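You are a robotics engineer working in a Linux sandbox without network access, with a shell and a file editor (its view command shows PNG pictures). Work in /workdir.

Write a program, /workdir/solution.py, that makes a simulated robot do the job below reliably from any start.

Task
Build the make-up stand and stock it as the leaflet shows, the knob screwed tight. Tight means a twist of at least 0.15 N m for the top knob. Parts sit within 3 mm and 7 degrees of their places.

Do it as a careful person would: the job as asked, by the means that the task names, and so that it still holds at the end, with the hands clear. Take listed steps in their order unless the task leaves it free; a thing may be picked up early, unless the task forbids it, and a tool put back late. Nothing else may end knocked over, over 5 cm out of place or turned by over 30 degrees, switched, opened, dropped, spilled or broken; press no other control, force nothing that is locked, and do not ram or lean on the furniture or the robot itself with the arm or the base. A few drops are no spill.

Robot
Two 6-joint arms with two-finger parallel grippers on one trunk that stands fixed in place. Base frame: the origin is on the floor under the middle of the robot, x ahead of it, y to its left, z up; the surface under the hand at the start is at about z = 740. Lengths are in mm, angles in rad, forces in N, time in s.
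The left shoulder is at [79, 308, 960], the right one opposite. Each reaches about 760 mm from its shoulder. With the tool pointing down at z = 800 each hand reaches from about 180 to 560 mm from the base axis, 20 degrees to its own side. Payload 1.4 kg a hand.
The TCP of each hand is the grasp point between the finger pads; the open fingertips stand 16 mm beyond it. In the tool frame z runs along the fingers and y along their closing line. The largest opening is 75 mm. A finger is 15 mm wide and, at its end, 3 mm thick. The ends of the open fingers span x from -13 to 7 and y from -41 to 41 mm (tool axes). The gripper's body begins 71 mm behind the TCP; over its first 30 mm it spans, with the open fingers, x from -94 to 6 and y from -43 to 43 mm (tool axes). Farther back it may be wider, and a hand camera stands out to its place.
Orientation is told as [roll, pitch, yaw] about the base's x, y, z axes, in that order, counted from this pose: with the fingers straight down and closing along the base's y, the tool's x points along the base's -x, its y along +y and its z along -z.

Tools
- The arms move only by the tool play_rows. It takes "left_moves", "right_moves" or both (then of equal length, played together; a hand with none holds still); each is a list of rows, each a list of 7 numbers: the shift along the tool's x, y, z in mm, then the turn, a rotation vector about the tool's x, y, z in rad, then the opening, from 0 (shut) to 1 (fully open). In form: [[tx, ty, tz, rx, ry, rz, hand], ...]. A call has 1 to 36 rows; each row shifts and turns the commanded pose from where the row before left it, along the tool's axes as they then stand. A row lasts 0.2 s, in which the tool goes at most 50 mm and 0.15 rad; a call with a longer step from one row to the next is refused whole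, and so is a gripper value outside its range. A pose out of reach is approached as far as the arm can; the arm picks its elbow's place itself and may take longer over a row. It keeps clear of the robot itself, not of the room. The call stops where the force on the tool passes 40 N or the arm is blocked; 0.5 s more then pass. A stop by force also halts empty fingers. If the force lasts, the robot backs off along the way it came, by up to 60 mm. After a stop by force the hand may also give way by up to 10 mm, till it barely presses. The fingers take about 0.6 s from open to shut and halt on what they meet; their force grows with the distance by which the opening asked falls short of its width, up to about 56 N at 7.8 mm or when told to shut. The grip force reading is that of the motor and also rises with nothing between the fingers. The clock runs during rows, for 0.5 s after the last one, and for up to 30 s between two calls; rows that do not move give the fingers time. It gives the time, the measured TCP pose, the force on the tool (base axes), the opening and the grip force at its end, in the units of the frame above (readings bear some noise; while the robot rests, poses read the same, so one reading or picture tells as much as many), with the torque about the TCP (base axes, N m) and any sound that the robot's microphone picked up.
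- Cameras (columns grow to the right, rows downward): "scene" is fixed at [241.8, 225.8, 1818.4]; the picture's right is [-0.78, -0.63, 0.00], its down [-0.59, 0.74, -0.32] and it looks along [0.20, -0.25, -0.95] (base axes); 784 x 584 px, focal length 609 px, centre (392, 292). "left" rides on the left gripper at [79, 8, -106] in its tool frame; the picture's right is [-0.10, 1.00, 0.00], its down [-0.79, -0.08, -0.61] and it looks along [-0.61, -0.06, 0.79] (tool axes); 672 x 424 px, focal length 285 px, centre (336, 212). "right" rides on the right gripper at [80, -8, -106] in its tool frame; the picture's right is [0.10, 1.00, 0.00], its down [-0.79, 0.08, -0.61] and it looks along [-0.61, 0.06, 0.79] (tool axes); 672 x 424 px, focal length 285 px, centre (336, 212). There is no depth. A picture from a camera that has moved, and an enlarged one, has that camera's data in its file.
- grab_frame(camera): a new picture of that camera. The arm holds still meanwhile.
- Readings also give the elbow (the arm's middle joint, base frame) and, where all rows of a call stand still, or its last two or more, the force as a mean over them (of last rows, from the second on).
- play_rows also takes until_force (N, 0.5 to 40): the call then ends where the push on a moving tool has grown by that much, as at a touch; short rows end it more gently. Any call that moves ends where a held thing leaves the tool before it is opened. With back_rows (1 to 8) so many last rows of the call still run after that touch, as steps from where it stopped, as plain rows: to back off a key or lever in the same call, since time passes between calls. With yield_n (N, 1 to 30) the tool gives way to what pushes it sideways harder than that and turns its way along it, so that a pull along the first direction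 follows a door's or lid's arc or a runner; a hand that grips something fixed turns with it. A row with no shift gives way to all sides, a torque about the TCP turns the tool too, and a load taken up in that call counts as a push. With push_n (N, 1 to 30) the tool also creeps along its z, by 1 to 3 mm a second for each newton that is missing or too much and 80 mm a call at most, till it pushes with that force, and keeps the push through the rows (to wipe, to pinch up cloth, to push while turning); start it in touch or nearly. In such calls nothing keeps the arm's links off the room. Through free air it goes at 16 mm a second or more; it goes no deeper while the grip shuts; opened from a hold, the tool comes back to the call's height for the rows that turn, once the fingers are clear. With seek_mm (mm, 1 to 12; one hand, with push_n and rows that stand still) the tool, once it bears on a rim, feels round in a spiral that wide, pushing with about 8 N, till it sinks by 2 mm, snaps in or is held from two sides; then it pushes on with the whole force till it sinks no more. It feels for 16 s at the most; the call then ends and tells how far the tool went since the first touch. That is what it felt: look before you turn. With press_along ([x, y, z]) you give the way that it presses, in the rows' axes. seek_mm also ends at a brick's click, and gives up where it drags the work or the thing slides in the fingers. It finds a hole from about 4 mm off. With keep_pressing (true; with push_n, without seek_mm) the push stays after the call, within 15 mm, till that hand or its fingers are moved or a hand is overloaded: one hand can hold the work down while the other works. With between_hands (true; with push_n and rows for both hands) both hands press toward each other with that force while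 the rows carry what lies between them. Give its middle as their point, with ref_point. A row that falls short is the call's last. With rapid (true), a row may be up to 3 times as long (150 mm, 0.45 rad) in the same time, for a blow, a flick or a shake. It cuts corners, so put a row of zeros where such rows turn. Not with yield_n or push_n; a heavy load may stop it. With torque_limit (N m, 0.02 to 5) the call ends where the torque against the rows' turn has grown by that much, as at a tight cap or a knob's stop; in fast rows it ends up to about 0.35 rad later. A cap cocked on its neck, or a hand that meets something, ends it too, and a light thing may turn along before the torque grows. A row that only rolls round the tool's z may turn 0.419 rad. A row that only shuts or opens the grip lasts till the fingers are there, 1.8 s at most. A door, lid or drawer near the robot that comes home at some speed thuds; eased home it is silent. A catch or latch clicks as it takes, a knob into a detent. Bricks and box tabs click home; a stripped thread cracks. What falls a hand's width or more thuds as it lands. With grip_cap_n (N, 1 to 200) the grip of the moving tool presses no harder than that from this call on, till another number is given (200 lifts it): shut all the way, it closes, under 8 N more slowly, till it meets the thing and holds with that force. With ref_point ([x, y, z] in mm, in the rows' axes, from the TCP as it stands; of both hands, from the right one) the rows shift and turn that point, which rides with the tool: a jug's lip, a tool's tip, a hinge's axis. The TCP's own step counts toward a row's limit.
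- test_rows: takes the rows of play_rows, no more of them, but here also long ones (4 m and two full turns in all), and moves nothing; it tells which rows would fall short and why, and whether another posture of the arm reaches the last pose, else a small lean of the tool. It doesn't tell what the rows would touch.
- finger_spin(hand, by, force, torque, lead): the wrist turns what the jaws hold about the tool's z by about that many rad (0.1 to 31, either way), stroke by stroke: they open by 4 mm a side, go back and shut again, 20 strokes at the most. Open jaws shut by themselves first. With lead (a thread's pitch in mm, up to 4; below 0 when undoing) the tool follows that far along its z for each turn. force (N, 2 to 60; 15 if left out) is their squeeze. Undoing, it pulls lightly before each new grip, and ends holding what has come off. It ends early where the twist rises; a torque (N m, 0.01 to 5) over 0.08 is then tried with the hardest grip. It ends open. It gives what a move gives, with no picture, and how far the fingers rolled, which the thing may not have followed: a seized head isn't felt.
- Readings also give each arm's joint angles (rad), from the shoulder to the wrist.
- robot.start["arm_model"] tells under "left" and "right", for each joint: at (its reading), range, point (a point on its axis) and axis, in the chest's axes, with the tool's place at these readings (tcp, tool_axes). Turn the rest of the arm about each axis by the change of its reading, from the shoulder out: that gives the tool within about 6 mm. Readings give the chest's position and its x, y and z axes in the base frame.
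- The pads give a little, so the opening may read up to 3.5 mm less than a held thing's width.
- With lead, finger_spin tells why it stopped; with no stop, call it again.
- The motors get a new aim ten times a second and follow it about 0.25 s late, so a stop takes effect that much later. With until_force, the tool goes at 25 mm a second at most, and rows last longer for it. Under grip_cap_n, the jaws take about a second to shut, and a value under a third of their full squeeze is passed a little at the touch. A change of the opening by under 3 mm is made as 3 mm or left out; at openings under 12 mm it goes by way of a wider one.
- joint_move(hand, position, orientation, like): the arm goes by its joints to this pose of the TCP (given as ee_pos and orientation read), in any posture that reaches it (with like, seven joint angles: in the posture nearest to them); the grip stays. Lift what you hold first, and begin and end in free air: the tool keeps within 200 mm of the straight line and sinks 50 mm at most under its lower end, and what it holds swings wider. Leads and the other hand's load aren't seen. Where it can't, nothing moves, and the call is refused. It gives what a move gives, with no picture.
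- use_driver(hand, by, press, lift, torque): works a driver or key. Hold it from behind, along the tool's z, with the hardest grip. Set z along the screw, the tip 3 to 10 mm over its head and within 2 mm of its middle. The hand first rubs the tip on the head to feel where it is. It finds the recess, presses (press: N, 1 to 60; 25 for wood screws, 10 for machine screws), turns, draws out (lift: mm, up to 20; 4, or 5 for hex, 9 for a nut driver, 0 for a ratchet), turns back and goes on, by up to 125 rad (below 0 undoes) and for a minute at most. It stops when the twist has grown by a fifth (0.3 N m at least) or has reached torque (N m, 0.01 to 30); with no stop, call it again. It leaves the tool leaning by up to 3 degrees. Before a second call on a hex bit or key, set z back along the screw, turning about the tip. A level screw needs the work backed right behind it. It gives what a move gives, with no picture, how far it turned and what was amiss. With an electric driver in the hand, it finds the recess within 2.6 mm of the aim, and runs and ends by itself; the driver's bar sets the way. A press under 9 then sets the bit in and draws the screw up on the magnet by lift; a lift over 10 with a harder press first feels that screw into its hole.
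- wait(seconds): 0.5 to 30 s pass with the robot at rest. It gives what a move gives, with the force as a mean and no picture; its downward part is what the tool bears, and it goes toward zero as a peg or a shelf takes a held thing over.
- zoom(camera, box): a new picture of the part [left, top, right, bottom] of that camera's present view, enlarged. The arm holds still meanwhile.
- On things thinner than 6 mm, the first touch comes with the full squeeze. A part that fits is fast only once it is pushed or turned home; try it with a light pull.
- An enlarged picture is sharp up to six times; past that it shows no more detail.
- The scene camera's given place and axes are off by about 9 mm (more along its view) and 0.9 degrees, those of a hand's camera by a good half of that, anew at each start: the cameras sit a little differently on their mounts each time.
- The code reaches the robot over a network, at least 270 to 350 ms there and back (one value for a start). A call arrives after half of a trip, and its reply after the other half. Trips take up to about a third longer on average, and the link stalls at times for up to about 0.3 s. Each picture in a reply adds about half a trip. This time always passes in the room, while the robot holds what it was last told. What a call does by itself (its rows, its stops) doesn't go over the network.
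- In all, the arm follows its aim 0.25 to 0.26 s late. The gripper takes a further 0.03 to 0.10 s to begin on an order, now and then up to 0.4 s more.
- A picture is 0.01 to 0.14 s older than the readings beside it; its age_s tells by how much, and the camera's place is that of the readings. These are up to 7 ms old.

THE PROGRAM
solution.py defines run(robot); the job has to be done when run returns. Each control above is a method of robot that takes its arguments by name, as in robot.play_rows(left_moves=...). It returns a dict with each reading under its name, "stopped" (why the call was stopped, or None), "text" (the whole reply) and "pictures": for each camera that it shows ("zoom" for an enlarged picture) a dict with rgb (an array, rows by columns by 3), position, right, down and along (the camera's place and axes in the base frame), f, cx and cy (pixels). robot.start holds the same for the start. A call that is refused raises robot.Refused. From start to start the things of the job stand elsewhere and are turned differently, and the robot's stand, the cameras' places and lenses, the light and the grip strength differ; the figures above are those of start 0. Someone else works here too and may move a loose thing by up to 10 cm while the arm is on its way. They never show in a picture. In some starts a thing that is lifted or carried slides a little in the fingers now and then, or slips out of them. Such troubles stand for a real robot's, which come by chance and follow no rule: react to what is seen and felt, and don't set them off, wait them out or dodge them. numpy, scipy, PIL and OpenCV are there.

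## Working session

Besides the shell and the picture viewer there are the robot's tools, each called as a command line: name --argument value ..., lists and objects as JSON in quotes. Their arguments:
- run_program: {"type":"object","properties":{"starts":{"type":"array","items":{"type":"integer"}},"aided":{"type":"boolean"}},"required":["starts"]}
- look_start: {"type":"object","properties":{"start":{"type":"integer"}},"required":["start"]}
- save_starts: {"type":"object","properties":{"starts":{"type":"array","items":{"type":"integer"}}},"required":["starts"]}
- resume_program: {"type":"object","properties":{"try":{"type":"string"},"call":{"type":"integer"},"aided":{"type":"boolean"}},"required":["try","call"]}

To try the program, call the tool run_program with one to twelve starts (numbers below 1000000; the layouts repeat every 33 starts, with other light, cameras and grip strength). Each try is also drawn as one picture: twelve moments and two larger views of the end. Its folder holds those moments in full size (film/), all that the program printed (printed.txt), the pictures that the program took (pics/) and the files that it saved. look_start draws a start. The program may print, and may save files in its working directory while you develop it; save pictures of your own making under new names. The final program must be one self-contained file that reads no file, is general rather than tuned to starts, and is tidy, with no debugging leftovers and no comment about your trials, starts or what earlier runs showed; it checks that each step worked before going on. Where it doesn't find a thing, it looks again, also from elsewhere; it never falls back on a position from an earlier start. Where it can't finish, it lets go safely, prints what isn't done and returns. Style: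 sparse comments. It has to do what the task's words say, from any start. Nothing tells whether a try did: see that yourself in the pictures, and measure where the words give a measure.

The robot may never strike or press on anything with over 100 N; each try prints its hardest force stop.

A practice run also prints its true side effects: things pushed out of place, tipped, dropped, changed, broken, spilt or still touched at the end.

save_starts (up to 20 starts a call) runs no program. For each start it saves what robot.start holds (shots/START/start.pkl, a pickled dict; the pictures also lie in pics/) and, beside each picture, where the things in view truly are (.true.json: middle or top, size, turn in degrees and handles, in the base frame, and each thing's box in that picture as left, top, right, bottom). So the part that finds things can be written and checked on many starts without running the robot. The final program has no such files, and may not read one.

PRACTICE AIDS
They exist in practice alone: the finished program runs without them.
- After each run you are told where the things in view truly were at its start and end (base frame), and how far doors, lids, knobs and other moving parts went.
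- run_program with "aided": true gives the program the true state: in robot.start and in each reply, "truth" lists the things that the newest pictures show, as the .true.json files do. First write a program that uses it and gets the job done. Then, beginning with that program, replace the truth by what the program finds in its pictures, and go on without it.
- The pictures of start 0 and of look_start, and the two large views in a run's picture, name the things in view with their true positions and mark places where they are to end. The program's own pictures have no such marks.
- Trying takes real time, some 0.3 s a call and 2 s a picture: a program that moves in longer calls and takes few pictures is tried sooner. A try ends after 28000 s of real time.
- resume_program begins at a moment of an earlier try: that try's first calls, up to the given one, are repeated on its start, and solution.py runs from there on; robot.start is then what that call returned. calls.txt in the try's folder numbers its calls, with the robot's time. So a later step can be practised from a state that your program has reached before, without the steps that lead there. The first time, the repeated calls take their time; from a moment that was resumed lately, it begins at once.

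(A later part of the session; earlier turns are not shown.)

```bash
cd /workdir; cat src/vis.py; cat tmp/build.py
```

```text
from copy import copy
from functools import cached_property, lru_cache
from itertools import permutations

import cv2
import numpy as np
from kin import *

CHANNELS = {"light": (1 / 3, 1 / 3, 1 / 3), "green": (-1, 2, -1), "red": (1.2, -1.2, 0), "gold": (0.6, 0.6, -1.2),
            "mint": (-2.2, 2.2, 0)}
NAMES = list(CHANNELS)
CUBE = np.array([(x, y, z) for x in (-1, 1) for y in (-1, 1) for z in (-1, 1)], float)
# Ranges of brightness, red over green and green over blue.
TINTS = {"white": ((1.15, 9), (-0.1, 0.1), (-0.1, 0.1)), "pink": ((0.25, 9), (0.09, 0.6), (-0.1, 0.16)),
         "red": ((0, 1.2), (0.5, 9), (-0.2, 0.18)), "navy": ((0, 0.6), (-0.25, 0.15), (-9, -0.05)),
         "gold": ((0.2, 9), (0.04, 0.45), (0.17, 9)), "green": ((0.15, 9), (-9, -0.07), (0.03, 9))}


class View:
    """One picture with its lens; T is the camera's given pose, mask marks what the robot hides."""

    def __init__(self, pic, white=None):
        self.rgb = np.asarray(pic["rgb"])
        self.h, self.w = self.rgb.shape[:2]
        self.f = float(pic["f"])
        self.c = np.array([pic["cx"], pic["cy"]], float) - 0.5
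        axes = np.array([pic["right"], pic["down"], pic["along"]], float).T
        self.T = pose(Rot.from_matrix(axes).as_matrix(), pic["position"])
        self.mask = np.zeros((self.h, self.w), np.uint8)
        img = self.rgb.astype(np.float32)
        if white is None:
            px = img[::4, ::4].reshape(-1, 3)
            px = px[px.sum(1) >= np.median(px.sum(1))]
            white = np.median(px / (px.mean(1, keepdims=True) + 1), 0) + 1e-3
        self.white = white
        self.img = img / np.float32(white)
        small = cv2.resize(self.img.mean(2), None, fx=0.125, fy=0.125, interpolation=cv2.INTER_AREA)
        self.level = cv2.resize(cv2.GaussianBlur(small, (0, 0), 2.5), (self.w, self.h)) + 10
        self.grey = np.median(small) + 1
        self.cache = {}

    def project(self, pts):
        pts = np.asarray(pts, float)
        return pts[..., :2] / np.maximum(pts[..., 2:], 1.0) * self.f + self.c

    def ray(self, uv):
        uv = np.asarray(uv, float)
        return np.concatenate([(uv - self.c) / self.f, np.ones(uv.shape[:-1] + (1,))], -1)

    def shows(self, pts, margin=3, masked=True):
        u, v = self.project(pts).T
        ok = (pts[:, 2] > 15) & (u > margin) & (v > margin) & (u < self.w - 1 - margin) & (v < self.h - 1 - margin)
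        if masked:
            ok[ok] = self.mask[v[ok].round().astype(int), u[ok].round().astype(int)] == 0
        return ok

    def cover(self, pts, grow):
        """Masks the hull of these points, widened by grow mm."""
        pts = pts[pts[:, 2] > 10]
        if len(pts) > 2:
            hull = cv2.convexHull(np.clip(self.project(pts), -9000, 9000).astype(np.int32))
            cv2.fillConvexPoly(self.mask, hull, 1)
            cv2.polylines(self.mask, [hull], True, 1, int(2 * grow * self.f / np.median(pts[:, 2])) + 3)

    def bared(self, pts):
        """A copy in which the hull of these points is not masked."""
        view = copy(self)
        view.mask = cv2.fillConvexPoly(self.mask.copy(), cv2.convexHull(np.clip(self.project(pts), -9000, 9000).round().astype(np.int32)), 0)
        return view

    def blot(self, pts, radii):
        for (u, v), z, r in zip(np.clip(self.project(pts), -9000, 9000), pts[:, 2], radii):
            if z > r + 5:
                cv2.circle(self.mask, (int(u), int(v)), int(r * self.f / z) + 1, 1, -1)

    def tinted(self, pixels, tint):
        r, g, b = np.moveaxis(pixels, -1, 0)
        mean = (r + g + b) / 3
        values = (mean / self.grey, (r - g) / (mean + 8), (g - b) / (mean + 8))
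        return np.all([(lo < v) & (v < hi) for v, (lo, hi) in zip(values, TINTS[tint])], 0)

    def stains(self, tint, known):
        """Middles and areas of the patches of a colour, outside the hulls of the known sets of points."""
        blank = copy(self)
        blank.mask = self.mask.copy()
        for pts in known:
            blank.cover(pts, 2)
        found = np.uint8(self.tinted(cv2.GaussianBlur(self.img, (0, 0), 1.2), tint) & (blank.mask == 0))
        found = cv2.morphologyEx(cv2.morphologyEx(found, cv2.MORPH_OPEN, np.ones((3, 3))), cv2.MORPH_CLOSE, np.ones((11, 11)))
        _, _, stats, middles = cv2.connectedComponentsWithStats(found)
        return zip(middles[1:], stats[1:, cv2.CC_STAT_AREA])

    def slopes(self, k, blur):
        if (k, blur) not in self.cache:
            img = self.img @ np.float32(CHANNELS[NAMES[k]])
            img = cv2.GaussianBlur(np.maximum(img, 0) if NAMES[k] == "mint" else img, (0, 0), blur)
            self.cache[k, blur] = cv2.merge(
                [cv2.Sobel(img, cv2.CV_32F, *d) * (blur * 2.5 / 8) / self.level for d in ((1, 0), (0, 1))])
        return self.cache[k, blur]


def sample(img, uv):
    uv = uv.astype(np.float32)
    return cv2.remap(img, uv[..., 0], uv[..., 1], cv2.INTER_LINEAR, borderMode=cv2.BORDER_CONSTANT)


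def table(n, *cols):
    return np.hstack([np.broadcast_to(np.atleast_2d(c), (n, np.atleast_2d(c).shape[1])) for c in cols]).astype(float)


class Shape:
    """Solids, and edges across which a colour channel falls (sign 1), rises (-1) or just changes (0)."""

    def __init__(self, channel="light", sign=1, period=None, soft=0.0):
        self.tubes, self.boxes, self.flanks, self.ridges = [], [], [], []
        self.marks, self.corners = np.zeros((0, 11)), np.zeros((0, 15))
        self.period, self.soft, self.rough, self.patches = period, soft, None, []
        self.ink(channel, sign)

    def ink(self, channel, sign=1):
        self.pen = (NAMES.index(channel), sign)

    def edge(self, pts, along, out, face, fillet):
        """With a second face, the edge counts only where it forms the outline."""
        if face is None:
            self.marks = np.vstack([self.marks, table(len(pts), pts, along, out, self.pen)])
        else:
            self.corners = np.vstack([self.corners, table(len(pts), pts, along, out, self.pen, face, fillet)])

    def circle(self, r, z, out=1, face=None, fillet=0.0, at=(0, 0), n=None):
        n = n or int(np.clip(r * 1.5, 24, 90))
        a = (np.arange(n) + 0.5) * 2 * np.pi / n
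        u = np.c_[np.cos(a), np.sin(a), 0 * a]
        self.edge(u * r + (*at, z), np.cross(UP, u), u * out if np.isscalar(out) else out + 1e-3 * u,
                  face and face * UP, fillet)

    def line(self, a, b, out, n=5, face=None, fillet=0.0):
        a, b = np.asarray(a, float), np.asarray(b, float)
        t = np.linspace(0.12, 0.88, n)[:, None]
        self.edge(a + t * (b - a), (b - a) / norm(b - a), out, face, fillet)

    def ridge(self, at, z0, z1, n):
        """An upright edge between two faces; it counts where both are seen."""
        self.ridges.append(table(n, at + np.linspace(z0, z1, n)[:, None] * UP, UP, at / norm(at), self.pen))

    def square(self, half, z, out=1):
        for k in range(4):
            R = rz(k * np.pi / 2)
            self.line(R @ (half, -half, z), R @ (half, half, z), R[:, 0] * out, 7)

    def tube(self, r, z0, z1, bore=0.0, at=(0, 0)):
        self.tubes.append((*at, z0, z1, r, bore))

    def cup(self, r, z, bore, at=(0, 0)):
        self.tube(r, 0, z, bore, at)
        self.circle(r, z, at=at)
        self.circle(bore, z, -1, at=at)

    def drum(self, r, z0, z1, foot=None, head=None, n=10):
        """A round solid with its flanks, and the outline of each end for which a fillet is given."""
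        self.tube(r, z0, z1)
        self.flanks.append((z0 + 0.12 * (z1 - z0), z1 - 0.12 * (z1 - z0), r, self.pen, n))
        for z, face, fillet in ((z0, -1, foot), (z1, 1, head)):
            if fillet is not None:
                self.circle(r, z, face=face, fillet=fillet, n=max(28, int(r * 1.5)))

    def box(self, middle, half, R=None):
        self.boxes.append((pose(R, middle), np.asarray(half, float)))

    def block(self, middle, half, fillet=0.0, gap=5.0, foot=True):
        """A box with its outline."""
        self.box(middle, half)
        E = np.eye(3)
        for i, j, k in ((0, 1, 2), (1, 2, 0), (2, 0, 1)):
            for a, b in ((1, 1), (1, -1), (-1, 1), (-1, -1)):
                p = middle + a * half[j] * E[j] + b * half[k] * E[k]
                if foot or p[2] >= middle[2]:
                    self.line(p - half[i] * E[i], p + half[i] * E[i], a * E[j], max(3, int(2 * half[i] / gap + 0.3)),
                              b * E[k], fillet)

    def patch(self, tint, r, z0, z1=None):
        """Colour of a round side from z0 to z1, or of a level top at z0."""
        u = rz(np.arange(16) * np.pi / 8)[:, :, 0]
        if z1 is None:
            self.patches.append((tint, np.vstack([u * r, u * r / 2]) + z0 * UP, np.tile(UP, (32, 1))))
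        else:
            self.patches.append((tint, np.vstack([u * r + z * UP for z in np.linspace(z0, z1, 4)]), np.tile(u, (4, 1))))

    @cached_property
    def bounds(self):
        """Radius and height of an upright cylinder that holds the solids."""
        rims = [(np.hypot(x, y) + r, z1) for x, y, _, z1, r, _ in self.tubes]
        for T, half in self.boxes:
            rims += [(np.hypot(x, y), z) for x, y, z in apply(T, CUBE * half)]
        return np.max(rims, 0)

    @cached_property
    def points(self):
        return np.vstack([self.marks[:, :3], self.corners[:, :3]])

    @cached_property
    def skin(self):
        pts = self.points[np.linspace(0, len(self.points) - 1, 50).astype(int)]
        return np.vstack([pts, pts * (1, 1, 0)])

    def outline(self, eye):
        """Rows of point, direction, outward, channel and sign as seen from eye, and which of them exist."""
        C = self.corners
        a, b, fillet = C[:, 6:9], C[:, 11:14], C[:, 14:]
        n = np.cross(C[:, 3:6], eye - C[:, :3] + fillet * (a + b))
        n *= np.sign((n * (a + b)).sum(1, keepdims=True)) / (norm(n)[:, None] + 1e-9)
        rows = [self.marks, np.c_[C[:, :3] + fillet * (n - a - b), C[:, 3:6], n, C[:, 9:11]]]
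        for z0, z1, r, pen, count in self.flanks:
            for side in (-1, 1):
                turn = np.arctan2(eye[1], eye[0]) + side * np.arccos(min(r / (np.hypot(*eye[:2]) + 1e-9), 1.0))
                u = rz(turn)[:, 0]
                rows.append(table(count, u * r + np.linspace(z0, z1, count)[:, None] * UP, UP, u, pen))
        rows += [ridge for ridge in self.ridges if ridge[0, 6:8] @ eye[:2] > 0.8 * norm(eye[:2])]
        E = np.vstack(rows)
        real = np.ones(len(E), bool)
        real[len(self.marks):][:len(C)] = np.minimum((n * a).sum(1), (n * b).sum(1)) > 0
        return E, real

    def hides(self, pts, eye, grow=0.0):
        d = eye - pts
        length = norm(d)
        d = d / length[:, None]
        d = np.where(np.abs(d) < 1e-9, 1e-9, d)
        hit = np.zeros(len(pts), bool)
        for T, half in self.boxes:
            p, v = (pts - T[:3, 3]) @ T[:3, :3], d @ T[:3, :3] + 1e-12
            a, b = (-half - grow - p) / v, (half + grow - p) / v
            hit |= np.minimum(np.maximum(a, b).min(1), length) - np.maximum(np.minimum(a, b).max(1), 0) > 0.4
        flat = d[:, 0] ** 2 + d[:, 1] ** 2
        for x, y, z0, z1, r, bore in self.tubes:
            p = pts[:, :2] - (x, y)
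            mid = -(p * d[:, :2]).sum(1) / flat
            miss = (p * p).sum(1) - mid ** 2 * flat
            a, b = (z0 - grow - pts[:, 2]) / d[:, 2], (z1 + grow - pts[:, 2]) / d[:, 2]
            lo, hi = np.maximum(np.minimum(a, b), 0), np.minimum(np.maximum(a, b), length)

            def chord(radius):
                w = np.sqrt(np.maximum(radius ** 2 - miss, 0) / flat)
                return np.maximum(np.minimum(hi, mid + w) - np.maximum(lo, mid - w), 0)

            hit |= chord(r + grow - 0.15) - (chord(bore - grow) if bore else 0) > 0.4
        return hit

    def distance(self, pts):
        """Signed distance from the solids."""
        best = np.full(len(pts), np.inf)
        gaps = [np.abs((pts - T[:3, 3]) @ T[:3, :3]) - half for T, half in self.boxes]
        for x, y, z0, z1, r, bore in self.tubes:
            rho = np.hypot(pts[:, 0] - x, pts[:, 1] - y)
            gaps.append(np.c_[np.maximum(rho - r, bore - rho if bore else -r), np.maximum(z0 - pts[:, 2], pts[:, 2] - z1)])
        for g in gaps:
            best = np.minimum(best, norm(np.maximum(g, 0)) + np.minimum(g.max(1), 0))
        return best


def seen_edges(view, shape, T, screens=()):
    """Edges of a shape at T (camera axes) that nothing hides."""
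    eye = inv(T)[:3, 3]
    E, real = shape.outline(eye)
    E = E[real & view.shows(apply(T, E[:, :3]))]
    E = E[~shape.hides(E[:, :3], eye, -shape.soft)]
    for other, U, grow in screens:
        if len(E):
            E = E[~other.hides(apply(inv(U) @ T, E[:, :3]), inv(U)[:3, 3], grow)]
    return E


def colour(view, shape, T, screens=()):
    """How well the picture shows the shape's colours, from 0 to 1."""
    eye, shares = inv(T)[:3, 3], []
    for tint, pts, out in shape.patches:
        P = apply(T, pts)
        ok = view.shows(P) & (((eye - pts) * out).sum(1) > 0.25 * norm(eye - pts)) & ~shape.hides(pts, eye, -1.0)
        for other, U, grow in screens:
            ok &= ~other.hides(apply(inv(U), P), inv(U)[:3, 3], grow)
        if ok.sum() >= 4:
            shares.append(view.tinted(sample(view.img, view.project(P[ok])[:, None]), tint).mean())
    return np.mean(shares) if shares else 0.5 if shape.patches else 1.0


def in_picture(view, E, T):
    P = apply(T, E[:, :3])
    uv = view.project(P)
    along = view.project(P + 0.1 * E[:, 3:6] @ T[:3, :3].T) - uv
    out = view.project(P + 0.1 * E[:, 6:9] @ T[:3, :3].T) - uv
    n = np.c_[-along[:, 1], along[:, 0]] / (norm(along)[:, None] + 1e-9)
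    return P, uv, n * np.where((n * out).sum(1) < 0, -1, 1)[:, None]


def strength(view, E, n, uv, blur):
    """How much each edge shows at the pixels uv (edges by trials), from 0 to 1."""
    out = np.zeros(uv.shape[:2], np.float32)
    for k in np.unique(E[:, 9]).astype(int):
        m = E[:, 9] == k
        g = sample(view.slopes(k, blur), uv[m])
        nx, ny, sign = (a.astype(np.float32)[:, None] for a in (n[m, 0], n[m, 1], E[m, 10]))
        fall = -(g[..., 0] * nx + g[..., 1] * ny)
        fall = np.where(sign == 0, np.abs(fall), np.maximum(fall * sign, 0))
        fall *= (fall ** 2 / (g[..., 0] ** 2 + g[..., 1] ** 2 + 1e-6)) ** 2
        out[m] = fall / (fall + 0.12)
    return out


def match(view, E, T, reach, blur):
    """For each edge the offset of the best nearby step in the picture along its normal, and its weight."""
    P, uv, n = in_picture(view, E, T)
    step = blur * 0.7
    s = np.arange(-np.ceil(reach / step) - 1, np.ceil(reach / step) + 2) * step
    g = strength(view, E, n, uv[:, None] + n[:, None] * s[:, None], blur)
    a, b, c = g[:, :-2], g[:, 1:-1], g[:, 2:]
    peak = np.where((b >= a) & (b > c), b, 0) * np.exp(-(s[1:-1] / reach) ** 2)
    i, k = np.arange(len(E)), peak.argmax(1)
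    a, b, c = a[i, k], b[i, k], c[i, k]
    off = s[1:-1][k] + step * np.clip(0.5 * (a - c) / np.minimum(a - 2 * b + c, -1e-9), -0.5, 0.5)
    return P, uv, n, off, np.where(peak[i, k] > 0.05, b, 0)


def pixel_rates(view, pts, T, n):
    """Pixels along n by which points of a shape move for each unit of its twist."""
    P = apply(T, pts)
    J = np.c_[n, -(n * P[:, :2]).sum(1) / P[:, 2]] * (view.f / P[:, 2:]) @ T[:3, :3]
    return np.c_[J, np.cross(pts, J)]


Fit = namedtuple("Fit", "T quality count info")


def fit(view, shape, T, prior, spread, screens=(), reaches=(5, 3, 2, 2)):
    """Pose of a shape (camera axes) from its edges; spread is the prior's covariance. All edges may lie a bit outward."""
    W = np.zeros((7, 7))
    W[:6, :6], W[6, 6] = np.linalg.inv(spread), (0.25 + 0.1 * view.f / T[2, 3]) ** -2
    swell = 0.0
    for reach in reaches:
        E = seen_edges(view, shape, T, screens)
        if not len(E):
            return Fit(T, 0.0, 0, np.zeros((6, 6)))
        P, uv, n, off, w = match(view, E, T, reach, 1.0 if reach <= 4 else 1.6)
        goal = uv + n * off[:, None]
        for _ in range(3):
            r = ((goal - view.project(apply(T, E[:, :3]))) * n).sum(1) - swell
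            J = np.c_[pixel_rates(view, E[:, :3], T, n), np.ones(len(E))]
            k = w / (1 + (r / (0.4 * reach)) ** 2) ** 2 / (0.4 * reach) ** 2
            H = J.T @ (J * k[:, None]) + W
            step = np.linalg.solve(H, J.T @ (k * r) + W @ np.r_[offset(T, prior), -swell])
            T, swell = nudge(T, step[:6]), swell + step[6]
    good = (np.abs(r) < 1.2 + 0.15 * view.f / P[:, 2]) & (w > 0.15)
    return Fit(T, good.mean(), len(good), (H - W)[:6, :6] - np.outer(H[6, :6], H[6, :6]) / H[6, 6])


def search(view, shape, poses, reach, screens=(), step=2.0, most=200):
    """Slides each pose over the picture by up to reach pixels; gives (score, pose), best first."""
    s = np.arange(-np.ceil(reach / step), np.ceil(reach / step) + 1) * step
    shifts = np.stack(np.meshgrid(s, s), -1).reshape(-1, 2)
    results = []
    for T in poses:
        E = seen_edges(view, shape, T, screens)
        if len(E) < 8:
            continue
        E = E[np.linspace(0, len(E) - 1, min(len(E), most)).astype(int)]
        P, uv, n = in_picture(view, E, T)
        score = strength(view, E, n, uv[:, None] + shifts, max(1.0, 0.6 * step)).sum(0) / (len(E) + 6)
        k = score.argmax()
        centre = P.mean(0)
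        moved = T.copy()
        moved[:3, 3] += view.ray(view.project(centre) + shifts[k]) * centre[2] - centre
        results.append((float(score[k]), moved))
    return sorted(results, key=lambda r: -r[0])


def register(view, shape, prior, spread, screens=(), grain=2.0):
    """Fits a shape after trying out the shifts, and the two other motions, that its spread allows."""
    E = seen_edges(view, shape, prior, screens)
    if len(E) < 10:
        return Fit(prior, 0.0, 0, np.zeros((6, 6)))
    values, axes = np.linalg.eigh(spread)
    L = axes * np.sqrt(np.maximum(values, 0))
    _, _, n = in_picture(view, E, prior)
    du, dv = (pixel_rates(view, E[:, :3], prior, np.tile(e, (len(E), 1))) @ L for e in np.eye(2))
    reach = 3 * max(norm(du.mean(0)), norm(dv.mean(0)))
    _, sizes, ways = np.linalg.svd((n[:, :1] * (du - du.mean(0)) + n[:, 1:] * (dv - dv.mean(0))) / np.sqrt(len(E)), False)
    counts = np.minimum((2.5 * sizes[:2] / (1.5 * grain) + 0.3).astype(int), (8, 2))
    starts = [prior]
    if reach > 4 or counts.any():
        grid = np.stack(np.meshgrid(*(np.arange(-k, k + 1) * 2.5 / (k + 0.5) for k in counts)), -1).reshape(-1, 2)
        found = search(view, shape, nudge(prior, grid @ ways[:2] @ L.T), min(reach, 120), screens, max(grain, reach / 22))
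        starts = [T for score, T in found[:3] if score > 0.85 * found[0][0]] or starts
    if shape.ridges:
        steps = min(int(2.5 * np.sqrt(spread[5, 5]) / 0.13 + 0.5), 6)
        starts = starts[0] @ pose(rz(np.arange(-steps, steps + 1) * 0.13))
    fits = [fit(view, shape, T, prior, spread, screens, (7, 5, 3, 2, 2) if reach > 20 else (5, 3, 2, 2)) for T in starts]
    return max(fits, key=lambda f: f.quality - 0.004 * surprise(offset(prior, f.T), spread))


def surprise(x, spread):
    return x @ np.linalg.solve(spread, x)


def scan(view, shape, camera, low, high, z, yaws=(0.0,), step=2.0, most=90):
    """Tries a shape all over a level rectangle; gives (score, pose in the world), best first."""
    V, results = inv(camera), []
    blocks = [(np.asarray(low, float), np.asarray(high, float))]
    while blocks:
        low, high = blocks.pop()
        middle = np.r_[(low + high) / 2, z]
        far = norm(middle - camera[:3, 3])
        k = (high - low).argmax()
        if high[k] - low[k] > max(0.16 * far, 30):
            blocks += [(low, np.where(np.arange(2) == k, middle[:2], high)), (np.where(np.arange(2) == k, middle[:2], low), high)]
            continue
        pitch = max(step * far / view.f, 2.0)
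        xs, ys = (np.arange(a + pitch / 2, b + pitch / 2, pitch) for a, b in zip(low, high))
        grid = np.stack(np.meshgrid(xs, ys, [z], indexing="ij"), -1).reshape(-1, 3)
        shifts = ((grid - middle) @ V[:3, :3].T).astype(np.float32)
        for yaw in yaws:
            T = V @ pose(rz(yaw), middle)
            E, real = shape.outline(inv(T)[:3, 3])
            E = E[real & (apply(T, E[:, :3])[:, 2] > 20)]
            E = E[~shape.hides(E[:, :3], inv(T)[:3, 3], -shape.soft)]
            if len(E) < 8 or not view.shows(apply(T, E[:, :3]), -60, False).any():
                continue
            E = E[np.linspace(0, len(E) - 1, min(len(E), most)).astype(int)]
            P, _, n = in_picture(view, E, T)
            uv = view.project(P[:, None] + shifts)
            clear = sample(1 - view.mask, uv)
            score = (strength(view, E, n, uv, min(round(0.6 * pitch * view.f / far, 0), 3.0)) * clear).sum(0) / (0.7 * clear.sum(0) + 0.3 * len(E))
            score = score.reshape(len(xs), len(ys)).astype(np.float32)
            peaks = np.flatnonzero(score >= cv2.dilate(score, np.ones((7, 7), np.uint8)))
            for i in peaks[np.argsort(-score.flat[peaks])][:4]:
                results.append((float(score.flat[i]), pose(rz(yaw), grid[i])))
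    return sorted(results, key=lambda r: -r[0])
"""Joins src/*.py into one self-contained file."""
import ast,re,sys
SRC='/workdir/src/'
out=sys.argv[1] if len(sys.argv)>1 else '/workdir/solution.py'
HEAD='''"""Builds the make-up stand, screws its knob tight and stocks it."""
from collections import Counter, namedtuple
from contextlib import suppress
from copy import copy
from functools import cached_property, lru_cache
from itertools import islice, permutations

import cv2
import numpy as np
from scipy.spatial.transform import Rotation as Rot
'''
TITLES={'kin':'Poses and the arms\' kinematics','vis':'Fitting shapes to pictures','shapes':'The things and the gripper',
        'world':'Keeping track of everything','plan':'Grasps and ways','arm':'Moving an arm','job':'The job'}
TAIL='''def run(robot):
    job = Job(robot)
    try:
        job.build()
    except Exception as trouble:
        print("Gave up:", trouble)
        job.free_hands()
    job.finish()
'''
DEBUG=('say','mark','trace')
def strip(text):
    tree=ast.parse(text);lines=text.split('\n');drop=set()
    for n in ast.walk(tree):
        kill=False
        if isinstance(n,(ast.Import,ast.ImportFrom)): kill=True
        if isinstance(n,ast.FunctionDef) and n.name in DEBUG:
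            kill=True;drop.add(n.end_lineno)
        if isinstance(n,ast.Expr) and isinstance(n.value,ast.Call) and isinstance(n.value.func,ast.Attribute) and n.value.func.attr in DEBUG: kill=True
        if kill: drop|=set(range(n.lineno-1,n.end_lineno))
    return '\n'.join(l for i,l in enumerate(lines) if i not in drop).strip('\n')
parts=[HEAD.rstrip('\n')]
for m,t in TITLES.items():
    parts.append('# ---- '+t+' ----\n\n'+strip(open(SRC+m+'.py').read()))
parts.append(TAIL)
text='\n\n\n'.join(parts)
tree=ast.parse(text)
open(out,'w').write(text)
names=[n.name for n in ast.walk(tree) if isinstance(n,(ast.FunctionDef,ast.ClassDef))]+[t.id for n in tree.body if isinstance(n,ast.Assign) for t in n.targets if isinstance(t,ast.Name)]
for n in sorted(set(names)):
    if not n.startswith('__') and n!='run' and len(re.findall(r'\b'+n+r'\b',text))<2: print('unused',n)
top=[n.name for n in tree.body if isinstance(n,(ast.FunctionDef,ast.ClassDef))]+[t.id for n in tree.body if isinstance(n,ast.Assign) for t in n.targets if isinstance(t,ast.Name)]
print('dups',[n for n in set(top) if top.count(n)>1])
L=text.split('\n');print(len(L),'lines; long:',[i+1 for i,l in enumerate(L) if len(l)>135])
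```

```bash
cd /workdir; cat src/shapes.py; cat tmp/ed.py tmp/lg.sh tmp/i2.py tmp/g3.py
```

```text
from vis import *

TABLE = 740.0
QUARTER = np.pi / 2


def large_tier(detail=True):
    s = Shape(period=QUARTER if detail else None)
    s.tube(88, 0, 4)
    s.cup(88, 20, 84)
    if not detail:
        return s
    s.rough = large_tier(False)
    s.box((0, 0, 10), (13, 13, 10))
    s.square(12.8, 20.3)
    s.square(6.4, 20.3, -1)
    for k in range(4):
        R = rz(k * QUARTER)
        s.cup(23.1, 9, 20.15, (R @ rz(np.pi / 4) @ (56, 0, 0))[:2])
        for a, b in ((13, 26.2), (67.7, 84)):
            for side in (-1, 1):
                s.box(R @ ((a + b) / 2, side * 4.7, 9), ((b - a) / 2, 1.8, 9), R)
                s.line(R @ (a, side * 6.6, 20.4), R @ (b, side * 6.6, 20.4), R[:, 1] * side, 4)
                s.line(R @ (a, side * 2.9, 17.9), R @ (b, side * 2.9, 17.9), -R[:, 1] * side, 4)
    return s


def small_tier(detail=True):
    s = Shape(period=QUARTER if detail else None)
    s.tube(73, 0, 4)
    s.circle(73, 4)
    if not detail:
        return s
    s.rough = small_tier(False)
    s.box((0, 0, 13), (14, 14, 13))
    s.square(13.9, 26)
    s.square(6.3, 26, -1)
    for k in range(8):
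        r, bore = (14.3, 11.0) if k % 2 else (17.85, 14.5)
        s.cup(r, 17.5, bore, (rz(k * np.pi / 4) @ (53, 0, 0))[:2])
    return s


def base(detail=True):
    s = Shape("light", 0, QUARTER if detail else None, soft=0.6)
    s.drum(65, 0, 12, foot=1, head=1, n=3)
    s.ink("gold")
    s.drum(3.9, 118, 132, head=1, n=6)
    s.patch("gold", 6, 25, 110)
    if detail:
        s.rough = base(False)
        s.block(np.array((0, 0, 65)), (5.8, 5.8, 53), 0.5, 3)
        s.ink("light", 0)
        for k in range(8):
            s.ridge(rz(k // 2 * QUARTER) @ ((6, 5.1, 0) if k % 2 else (5.1, 6, 0)), 25, 112, 20)
    else:
        s.drum(7, 12, 118, n=40)
    return s


def jar():
    s = Shape("red", soft=1)
    s.drum(19.3, 0, 24.3, foot=2)
    s.circle(19.6, 24.3, UP)
    s.ink("light")
    s.drum(19.55, 24.3, 38, head=2, n=5)
    s.circle(18.9, 37.6, n=20)
    s.patch("white", 15, 38)
    s.patch("pink", 19.3, 6, 20)
    return s


def varnish():
    s = Shape("red", soft=1)
    s.drum(13.3, 0, 34, foot=2, head=3)
    s.circle(8.3, 35.4, UP)
    s.ink("light", 0)
    s.drum(8.2, 34, 68, head=1, n=7)
    s.patch("white", 5, 68)
    s.patch("red", 13.3, 18, 31)
    s.patch("red", 11.5, 34.5)
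    return s


def lipstick():
    s = Shape("light", -1, soft=1)
    s.drum(10.05, 0, 72, foot=1, head=1.5, n=18)
    s.ink("gold")
    s.circle(10.2, 23.1, -UP)
    s.circle(10.2, 28.9, UP)
    s.patch("navy", 10, 36, 66)
    s.patch("navy", 7, 72)
    return s


def knob():
    s = Shape("gold", soft=1)
    s.drum(10.7, 0, 17, foot=0.5, n=6)
    s.drum(14.2, 17, 30, head=2.5, n=6)
    s.patch("gold", 14.2, 19, 27)
    s.patch("gold", 10, 30)
    return s


def panel():
    s = Shape("green", period=np.pi, soft=0.6)
    s.block(38 * UP, (34.55, 2.4, 38), 1)
    return s


@lru_cache
def edge_on(x, z, ends_only=False):
    """A panel seen from the corner at the signs x and z. Only its short edges tell its length; the nearest one shines."""
    s = panel()
    s.corners = s.corners[(np.abs(s.corners[:, 4]) < 0.5) & (not ends_only)]
    s.ink("mint")
    for a, b in ((x, -z), (-x, z)):
        s.line((34.55 * a, -2, 38 + 38 * b), (34.55 * a, 2, 38 + 38 * b), (a, 0, 0), 10, b * UP, 1)
    s.ink("light", -1)
    s.line((34.55 * x, -2, 38 + 37.45 * z), (34.55 * x, 2, 38 + 37.45 * z), z * UP, 11)
    return s


RACK_SLOTS = [pose(None, (0, 38 * (k - 1.5), 8)) for k in range(4)]


@lru_cache
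def rack(full=(), ends=()):
    """With panels in the full slots. The given ends of the rails show against the table."""
    s = Shape("gold", period=np.pi, soft=0.6)
    s.block(4 * UP, (29.8, 70, 4), 0.5)
    for y in (slot[1, 3] + side * 6.1 for slot in RACK_SLOTS for side in (-1, 1)):
        s.box((0, y, 11), (30, 2.7, 11))
        s.ink("light")
        for out in (-1, 1):
            s.line((-30, y + 2.7 * out, 22), (30, y + 2.7 * out, 22), (0, out, 0), 6)
        s.ink("gold")
        for x in ends:
            s.line((30 * x, y - 2.7, 22), (30 * x, y + 2.7, 22), (x, 0, 0), 2, UP, 0.5)
            for out in (-1, 1):
                s.line((30 * x, y + 2.7 * out, 14), (30 * x, y + 2.7 * out, 22), (x, 0, 0), 2, (0, out, 0), 0.5)
    s.ink("green")
    for k in full:
        s.block(RACK_SLOTS[k][:3, 3] + 38 * UP, (34.55, 2.4, 38), 1, foot=False)
    return s


def leaflet():
    s = Shape("light", 1, 2 * np.pi)
    R = ry(0.455)
    s.box(R @ (10, 0, 152), (10, 208, 156), R)
    s.line((0, -270, 0), (0, 270, 0), -R[:, 2], 40)
    s.ink("light", 0)
    for side in (-1, 1):
        s.line(R @ (0, side * 204, -30), R @ (0, side * 204, 330), (0, side, 0), 25)
    return s


SHAPES = {"large tier": large_tier(), "small tier": small_tier(), "base": base(), "jar": jar(), "varnish": varnish(),
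          "lipstick": lipstick(), "knob": knob(), "panel": panel(), "rack": rack(), "leaflet": leaflet()}

# One finger, along the tool's z: thickness, and x of the back edge. The front edge stays near x = 7.
FINGER_Z = np.array([-66, -50, -40, -30, -22, -15, -8, 0, 7, 13, 16.0])
FINGER_THICK = np.array([26, 20.56, 16.54, 12.47, 9.21, 6.36, 5.08, 3.75, 2.55, 1.6, 1.5])
FINGER_BACK = np.array([-94, -64, -51, -42.4, -36, -30.4, -24.8, -18.45, -12.3, -7, -4.0])


def finger_outline(gap):
    s = Shape("light", -1)
    for side in (-1, 1):
        front = np.c_[7.2 - 0.012 * FINGER_Z, side * (gap / 2 + FINGER_THICK), FINGER_Z][1:-1]
        back = np.c_[FINGER_BACK, side * (gap / 2 + np.maximum(-FINGER_Z, 0) / 26), FINGER_Z][3:-1]
        for pts, out in ((front, (0, side, 0)), (back, (-1, 0, 0))):
            for a, b in zip(pts, pts[1:]):
                s.line(a, b, out, 4)
        s.line((4.6, side * (gap / 2 + 0.3), 16), (4.6, side * (gap / 2 + 1.3), 16), UP, 6)
    return s


def finger_hulls(gap):
    """Convex pieces of the gripper as its own camera sees it."""
    hulls = [np.array([(x, y, z) for x in (8, -90) for y in (-45, 45) for z in (-58, -100)], float)]
    for side in (-1, 1):
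        for part in (slice(0, 6), slice(5, 11)):
            z, t, back = FINGER_Z[part], FINGER_THICK[part], FINGER_BACK[part]
            front = np.where(z > 14, 4.6, 7.5)
            hulls.append(np.vstack([np.c_[x, side * (gap / 2 + y), z] for x, y in ((front, 0 * t), (front, t), (back, 0 * t))]))
    return hulls


@lru_cache(64)
def gripper_balls(gap):
    """Rows of place and radius that fill the fingers, the gripper's body and its camera."""
    z = np.r_[16, 13, 10, 7, 4:-31:-4, -34:-67:-6]
    thick, back = np.interp(z, FINGER_Z, FINGER_THICK), np.interp(z, FINGER_Z, FINGER_BACK)
    rows = []
    for zk, t, b in zip(z, thick, back):
        for x in np.linspace(b, 7 if zk < 14 else 4.6, 3 if zk > 0 else 5):
            rows += [(x, side * (gap / 2 + y), zk, 0) for side in (-1, 1) for y in ((t,) if t < 3 else (0, t))]
    rows += [(x, side * (gap / 2 + y), -57, 4) for x in (-92, -80, -68) for y in (4, 18) for side in (-1, 1)]
    rows += [(x, y, zk, 14) for x in np.linspace(-82, -6, 5) for y in np.linspace(-40, 40, 5) for zk in (-76, -95)]
    rows += [(x, y, -118, 9) for x in range(10, 75, 12) for y in (-6, 6)]
    rows += [(*p, 5) for p in apply(pose(ry(-0.66), (87, 0, -115)), np.mgrid[-1:2, -1:2, -1:2].reshape(3, -1).T * (8, 16, 8))]
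    return np.array(rows, float)


# For each link, rows of place and radius.
LINK_BALLS = {1: [(0, 0, z, 52) for z in np.linspace(-20, UPPER, 7)],
              2: [(x, 0, min(x, 60), 44) for x in np.linspace(0, 245, 8)],
              3: [(20, 0, 20, 40), (74, 0, 55, 40), (74, 0, 0, 40)],
              5: [(30, 0, 0, 38), (60, 0, 0, 42)]}


def link_balls(frames):
    return (np.concatenate([apply(frames[k], np.array(b)[:, :3]) for k, b in LINK_BALLS.items()], -2),
            np.array([row[3] for b in LINK_BALLS.values() for row in b], float))
def sub(f,a,b):
    f='/workdir/src/'+f;s=open(f).read();assert s.count(a)==1,(f,a,s.count(a));open(f,'w').write(s.replace(a,b))
def cut(f,a,b,new):
    f='/workdir/src/'+f;s=open(f).read();assert s.count(a)==1,(f,a,s.count(a));i=s.index(a);k=s.index(b,i);open(f,'w').write(s[:i]+new+s[k:])
#!/bin/bash
# lg.sh run from to
sed -E 's/ +(left|right) joints allow.*//; s/ +/ /g; s/\[ /[/g' /workdir/runs/$1/log.txt | awk -v a=$2 -v b=$3 '{if(match($0,/^ ?c[0-9]+ /)){n=substr($1,2)+0} if(n>=a&&n<=b)print}' | cut -c1-${W:-170}
import sys;sys.path.insert(0,'/workdir/src');sys.path.insert(0,'/workdir/tmp')
from rig import *
from mont import montage
def snap(run,n):
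    w,cam,pic,white,grey=pickle.load(open(f'/workdir/runs/{run}/snap/{n:03d}.pkl','rb'))
    class L: pass
    for k in w.lenses: w.lenses[k]=L();w.lenses[k].white=white;w.lenses[k].grey=grey;w.lenses[k].f=609 if k=='scene' else 285
    for t in w.things: t.shape=SHAPES[t.kind]
    w.__class__=World;v=w.view(cam,pic);v.grey=grey
    return w,v
def crop(v,T,lines,half=70,k=4):
    im=np.ascontiguousarray(cv2.resize(v.rgb[:,:,::-1],None,fx=k,fy=k,interpolation=cv2.INTER_CUBIC));al=[]
    for pts,c in lines:
        uv=(v.project(apply(T,pts))+.5)*k-.5;al.append(uv);cv2.polylines(im,[np.int32(uv*16)],True,c,1,cv2.LINE_AA,4)
    c=np.vstack(al).mean(0).astype(int);h=half*k
    return cv2.copyMakeBorder(im,h,h,h,h,0)[c[1]:c[1]+2*h,c[0]:c[0]+2*h]
def ring(r,z): return rz(np.arange(40)*np.pi/20)[:,:,0]*r+z*UP
def sq(h,z): return np.array([(h,h,z),(h,-h,z),(-h,-h,z),(-h,h,z)],float)
if __name__=='__main__':
    ims=[]
    for n in(24,28,34):
        w,v=snap('011_start0',n);t=w.one('large tier');w.measure(v,t);T=t.within(v.eye)[0]
        ims.append(crop(v,T,[(sq(6,104),(0,255,0)),(sq(6,106),(255,0,0)),(ring(4,118),(0,255,0)),(ring(4,120),(255,0,0))],70 if n>24 else 35,4 if n>24 else 8))
    montage(ims,'a.png',3)
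import sys;sys.path.insert(0,'/workdir/src');sys.path.insert(0,'/workdir/tmp')
from world import *
import pickle,json,time
from draw import overlay
from mont import montage
np.set_printoptions(precision=1,suppress=True,linewidth=170)
NM={'jar':'night cream jar','varnish':'nail varnish bottle','lipstick':'navy lipstick','panel':'divider panel'}
class R: pass
class W(World):
    def trace(s,view,thing,shape,T,S,f,screens):
        view.items=getattr(view,'items',[])+[(shape,f.T,screens)]
        if f.count>=15: s.log.append(f"{thing.kind[:3]}:{f.quality:.2f}/{f.count}/{surprise(offset(T,f.T),S):.0f}")
ims=[];V=len(sys.argv)<6
for s in map(int,sys.argv[1:]):
    r=R();r.start=pickle.load(open(f'../shots/{s}/start.pkl','rb'));t=time.time();w=W(r);w.log=[]
    tr=sum([json.load(open(f'../shots/{s}/pics/000_{c}.true.json'))['things'] for c in('scene','left','right')],[])
    for c in('scene','left','right'):
        v=w.view(c,r.start['pictures'][c]);w.log=[];seen=w.look(v)
        if V: print(c,len(seen),' '.join(w.log))
        if c=='scene' or len(seen)>2: w.discover(v)
        im=overlay(v,getattr(v,'items',[]));im[v.mask>0]//=2
        ims.append(im if c!='scene' else cv2.resize(im,None,fx=.73,fy=.73))
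    E=[];bad=[]
    for th in w.things:
        tt=[np.array(x['centre'][:2])-th.middle()[:2] for x in tr if x['name']==NM.get(th.kind,th.kind)]
        if tt:
            e=min(tt,key=norm)
            if norm(e)<35:E.append(e)
            else: bad.append(th.kind)
    E=np.array(E)
    print('start',s,'%.0fs'%(time.time()-t),'missing',w.missing(),'unmatched',bad,'err',E.mean(0),E.std(0),[np.degrees(h.joints.x[:6]) for h in w.hands.values()] if V else '')
    pickle.dump([(t.kind,t.pose()) for t in w.things],open(f'lay{s}.pkl','wb'))
if V: montage(ims,'a.png',3)
```

```bash
cd /workdir; python tmp/sm.py 034_start43 | cut -c1-200 | tail -50; W=190 tmp/lg.sh 034_start43 365 400
```

```text
== 034_start43
c21 t56 large l15:36 looks 16 blind 0 nostand 8 gr 3 Fz 8 jam put [-1.9 -0.8 -0.1] [-0.3 0.1 -1.1]
c73 t129 panel l22:31 looks 15 blind 7 nostand 0 gr 2 Fz 7 wedge [4.5 0.3] [ 9.8 -3.  15.9] wedge [5.5 1.7] [11.4 -1.5 15.8] wedge [6.5 2.9] [11.  -0.4 15.2] wedge [7.5 3.6] [14.4  0.5 16.2] again wed
c126 t211 panel l22:32 looks 5 blind 0 nostand 0 gr 2 Fz 8 wedge [4.5 0.2] [1.8 1.2 8.6] put [-2.1 0.3 -0.2] [ 0.1 0.4 -0.5] confirm 0.98 [-1.3  0.1 -0.1]
c155 t257 panel l33:36 looks 4 blind 0 nostand 0 gr 1 Fz 4 put [ 0.3 -0.2 -0. ] [ 0.2 -0.6 0.2]
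c176 t289 panel l15:32 looks 7 blind 4 nostand 0 gr 1 Fz 6 wedge [ 3.9 -0.3] [ 4.5  1.3 13.1] put [ 0.6 -0.9 0.1] [-0.3 0.6 0. ] confirm 0.96 [ 0.5 -0.6  0.6]
c208 t348 panel l25:37 looks 20 blind 0 nostand 6 gr 2 Fz 11 again again again again again put [0.3 0.7 0.6] [ 0.2 -0.5 -0.3]
c270 t438 panel l0:31 looks 6 blind 0 nostand 0 gr 1 Fz 3 wedge [ 4.2 -0.3] [ 3.9 -0.7 11.4] put [-0.4 -0.2 -1.2] [0.2 1. 0. ] confirm 0.93 [-0.7 -0.7  0.1]
c299 t482 jar l0:29 looks 5 blind 5 nostand 0 gr 1 Fz 5 put [-0.7 0.8 0.8] [-0.3 -0.8 -0.2]
c322 t518 jar l49:32 looks 4 blind 0 nostand 0 gr 2 Fz 10 put [-2. 0.4 0.3] [-0.2 0. -0.4]
c345 t555 jar r49:33 looks 4 blind 0 nostand 0 gr 1 Fz 7 put [-1.4 -0.3 0.4] [ 0.1 0.3 -0.1]
c367 t592 base l42:31 looks 0 blind 0 nostand 0 gr 2 Fz 3 <c377 stopped in row 1 (left hand): the held thing left the tool; the commanded pose is now the measured one> TROUBLE stopped in row 1 (left h
c460 t797 panel l15:36 looks 6 blind 0 nostand 0 gr 3 Fz 5 put [-0.2 -0. 0.4] [ 0. -0.3 -0.1] confirm 1.00 [-0.3  0.2  0.9]
c491 t847 panel l15:37 looks 0 blind 0 nostand 0 gr 1 Fz 30 TROUBLE something is in the way
c505 t866 panel l25:37 looks 0 blind 0 nostand 0 gr 1 Fz 31 TROUBLE something is in the way
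c519 t888 panel l33:37 looks 0 blind 0 nostand 0 gr 3 Fz 12 TROUBLE the grip is amiss review panel confirm 0.00 [ 0.2 -0.2  0.1] confirm 0.00 [ 0.2 -0.2  0.1] examine 0.36/1 0.35/93 0.35/87 0.35/82 0.
c632 t1134 panel l15:37 looks 0 blind 0 nostand 0 gr 1 Fz 33 TROUBLE something is in the way examine 0.42/2 0.41/2 0.35/1 0.33/1 0.28/1 -0.01/89 -0.01/81 -0.01/98 examine 0.43/2 0.43/2 0.42/2 0.42/2 0
c678 t1220 panel l25:36 looks 0 blind 0 nostand 0 gr 2 Fz 19 TROUBLE something is in the way examine 0.43/78 0.38/93 0.38/87 0.37/1 0.35/28 0.33/29 0.30/88 0.27/92 examine 0.43/0 0.38/90 0.38/90 0.35/
c730 t1321 panel l33:36 looks 0 blind 0 nostand 0 gr 1 Fz 19 TROUBLE something is in the way examine 0.51/76 0.39/77 0.39/1 0.37/92 0.37/88 0.30/3 0.24/88 0.24/27 examine 0.43/0 0.40/90 0.39/90 0.30/8
c795 t1454 panel l40:36 looks 0 blind 0 nostand 0 gr 1 Fz 18 TROUBLE something is in the way examine 0.50/1 0.50/1 0.50/89 0.50/91 0.49/90 0.48/90 0.44/91 0.44/89 examine 0.62/1 0.60/0 0.33/90 0.32/88
Traceback (most recent call last):
arm.Trouble: something is in the way
Traceback (most recent call last):
arm.Trouble: panel: something is in the way
c830 t1526 panel l47:35 looks 0 blind 0 nostand 0 gr 1 Fz 14 TROUBLE something is in the way
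 c365 t592 play r n7 [419.4 45.3 813.1] F [5. 2.7 -2.4] tz 0.08 gap 53.2 0.1 
 p151 right f285 lar:0.96/102/s2/d1.8 bas:0.62/66/s1/d0.5 pan:1.00/28/s1/d0.2 pan:1.00/26/s0/d0.2 jar:0.84/77/s1/d1.2
## c366 t592 put [-1.4 -0.3 0.4] [0.1 0.3 -0.1]
CHECKPOINT 366 real 1070
 p152 scene f716 rac:0.92/186/s1/d2.1 sma:0.98/523/s1/d2.2 bas:1.00/32/s0/d0.6 kno:0.98/46/s0/d0.3 jar:0.28/69/s0/d0.1 var:0.90/87/s0/d0.7 var:0.78/86/s0/d0.2 lip:0.80/96/s0/d0.1 lip:0.82/96
## c367 t592 MOVE base [479.6 111.3] left lean 42 score 31 to [435. 55. 740.]
 c368 t600 play r n25 [72.2 -533. 989.3] F [0.9 -0.8 -2.4] tz -0.03 gap 53.2 0.1 
 c369 t604 play l n14 [450.3 94.2 893.7] F [-5.2 2.9 -0.7] tz -0.08 gap 24.4 0.0 
 p153 left f285 lar:0.63/109/s2/d1.8 sma:0.98/478/s8/d2.3 bas:0.89/89/s2/d0.9 kno:1.00/52/s0/d0.6 pan:0.98/45/s1/d0.8 pan:0.98/45/s0/d0.4 pan:0.96/55/s1/d0.2 jar:0.80/69/s1/d0.6 jar:0.77/56/
## c370 t604 seen True [-0. 0.5 0. ]
 c371 t606 play l n4 [470.6 97.1 880.9] F [-4.9 4.3 0.2] tz -0.02 gap 24.4 0.0 
 p154 left f408 bas:0.92/73/s1/d1.1
 c373 t608 play l n5 [488.5 97.1 857.9] F [-4.8 1.7 1.7] tz 0.11 gap 24.4 0.0 
## c373 t608 at grasp [-0.3 2.8 -0.2] [-0.3 -0.1 -0.7]
 c374 t610 play l n6 [488.5 94.7 858.2] F [-4.7 3. 1.2] tz 0.08 gap 24.4 0.1 
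## c374 t610 at grasp [-0.6 0.5 -0.3] [-0.1 -0.1 -0.4]
 c375 t612 play l n1 [488.6 93.9 858.1] F [-7.4 3.9 0.4] tz 0.12 gap 11.7 60.2 
## c375 t612 gap 11.7 of 12
 c376 t614 play l n6 [483. 96.8 879.9] F [0.8 -0.6 -3.1] tz 0.03 gap 13.0 0.1 
 c377 t614 play l n30 [483.6 95.9 880.4] F [1.5 -0.1 -1.6] tz -0.01 gap 0.0 41.1 stopped in row 1 (left hand): the held thing left the tool; the commanded pose is now the measured one
## c377 t614 TROUBLE stopped in row 1 (left hand): the held thing left the tool; the commanded pose is now the measured one
 c378 t616 play l n1 [484.1 95.9 879.6] F [0.8 0.3 0.6] tz 0.02 gap 7.9 0.0 
 c379 t618 play l n7 [461.6 94.5 913.6] F [5.5 -3. -0.4] tz -0.04 gap 7.9 0.1 
 p155 left f285 lar:0.22/108/s4/d4.9 sma:0.98/447/s4/d2.5 kno:0.98/46/s0/d0.4 pan:0.16/44/s5/d6.0 pan:0.04/45/s1/d2.5 pan:0.13/45/s0/d0.7 pan:0.30/50/s4/d2.3 jar:0.00/40/s0/d0.6 jar:0.17/35/
 c381 t620 join l n0 [462.2 94.3 914.7] F [-1.9 1.8 -2.1] tz -0.01 gap 7.9 0.2 
 c382 t622 play l n7 [388.8 131.3 941.8] F [1.2 -1.5 -1.5] tz 0.06 gap 12.1 0.1 
 p156 left f285 lar:0.18/217/s12/d8.1 sma:0.98/476/s1/d1.0 pan:0.00/26/s0/d0.2 pan:0.35/46/s7/d6.0 pan:0.38/16/s1/d2.0 pan:0.17/48/s0/d0.5 jar:0.05/61/s0/d0.6 jar:0.11/85/s1/d2.1 var:0.85/72
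 p156 left f285 ?bas:0.62/0.5/0.26 ?bas:0.59/1.0/0.26 ?bas:0.58/0.7/0.25 ?bas:0.57/0.5/0.24
 c384 t627 play l n12 [239.7 469.9 988.5] F [2.4 1.7 0. ] tz 0.02 gap 12.1 0.2 
 p157 scene f1186 sma:1.00/523/s3/d5.1 kno:0.94/34/s0/d0.1 var:0.76/86/s0/d0.7 lip:0.91/96/s0/d0.2 lip:0.93/96/s0/d0.3 lip:0.85/96/s0/d0.1
 p158 scene f972 lar:0.22/154/s10/d12.4 sma:0.99/523/s2/d3.7 bas:0.13/38/s0/d5.4 kno:0.93/46/s0/d0.1 pan:0.00/36/s0/d0.2 pan:0.10/42/s1/d5.9 jar:0.81/43/s0/d0.6 jar:0.09/87/s0/d4.5 jar:0.42/
 p159 scene f1232 lar:0.17/135/s15/d15.4 rac:0.96/186/s1/d2.3 sma:1.00/523/s3/d5.1 bas:0.22/41/s1/d3.0 kno:0.93/46/s0/d0.1 pan:0.03/34/s0/d3.0 pan:0.05/43/s0/d4.9 jar:0.87/95/s0/d1.1 jar:0.0
 p160 scene f1417 rac:0.97/186/s2/d2.2 jar:0.87/95/s0/d1.2 var:0.89/87/s0/d0.3 var:0.85/87/s0/d0.4 var:0.89/87/s0/d0.7
## c388 t627 review panel
 c389 t634 play l n15 [555.3 101.5 967. ] F [-6.8 2.3 -1.5] tz 0.01 gap 74.8 0.0 
 p161 left f506 lar:0.14/106/s1/d5.0 bas:0.21/42/s4/d9.3 pan:0.00/30/s0/d0.4 pan:0.00/42/s0/d0.0 jar:0.08/38/s12/d23.2 jar:0.13/52/s14/d23.7 pan:0.00/42/s0/d0.0
## c390 t634 confirm 0.00 [-0.3 -0.3 0.1]
 c391 t638 play l n15 [241.3 471. 989.4] F [2.7 3.3 1.9] tz 0.0 gap 74.8 0.1 
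 c392 t644 play r n23 [571.4 -52.4 959.5] F [-9.4 -4.5 -2.2] tz 0.07 gap 75.0 0.0 
 p162 right f529 lar:0.21/131/s2/d6.8 bas:0.44/43/s0/d3.0 pan:0.00/38/s0/d1.2 pan:0.05/44/s0/d1.6 jar:0.06/83/s0/d1.6 jar:0.28/50/s1/d9.4 pan:0.05/44/s0/d1.6 jar:0.06/83/s0/d1.6
## c393 t644 confirm 0.00 [-0.3 -0.3 0.1]
## c393 t644 review panel
 c394 t647 play r n4 [512.5 -93.5 953.1] F [7.5 2.9 0.5] tz 0.05 gap 75.0 0.1 
 p163 right f505 lar:0.24/142/s3/d11.8 bas:0.54/41/s1/d4.7 pan:0.00/36/s0/d0.3 pan:0.05/43/s0/d4.6 jar:0.07/84/s0/d3.2 jar:0.35/46/s1/d7.0 pan:0.05/43/s0/d4.6 pan:0.09/43/s1/d4.6 pan:0.13/54
## c395 t647 confirm 0.00 [-0.5 0.1 0.1]
 c396 t653 play r n21 [71.7 -531.4 989.1] F [-0.4 1. -2.3] tz -0.03 gap 75.0 0.0 
 c397 t657 play l n15 [506.6 74.8 968.8] F [-6. 2.9 -0.7] tz 0.01 gap 74.8 0.0 
 p164 left f516 lar:0.14/133/s3/d12.3 bas:0.27/48/s3/d8.5 pan:0.00/31/s0/d0.6 pan:0.00/40/s0/d0.5 jar:0.14/43/s11/d23.2 jar:0.34/38/s4/d13.1 pan:0.00/40/s0/d0.5 pan:0.05/40/s14/d24.6 pan:0.1
## c398 t657 confirm 0.00 [-0.5 0.1 0.1]
## c398 t657 review jar
 c399 t660 play l n3 [514.9 46.6 951. ] F [-5.7 4.1 -1.5] tz 0.05 gap 74.8 0.1 
 p165 left f494 lar:0.18/130/s5/d13.6 bas:0.30/53/s5/d10.5 pan:0.00/31/s0/d1.3 jar:0.09/92/s7/d15.6 jar:0.31/42/s2/d9.5 jar:0.09/92/s7/d15.6 jar:0.10/72/s10/d25.0 jar:0.13/71/s4/d14.8
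## c400 t660 confirm 0.00 [-0.2 -0.1 0.2]
```

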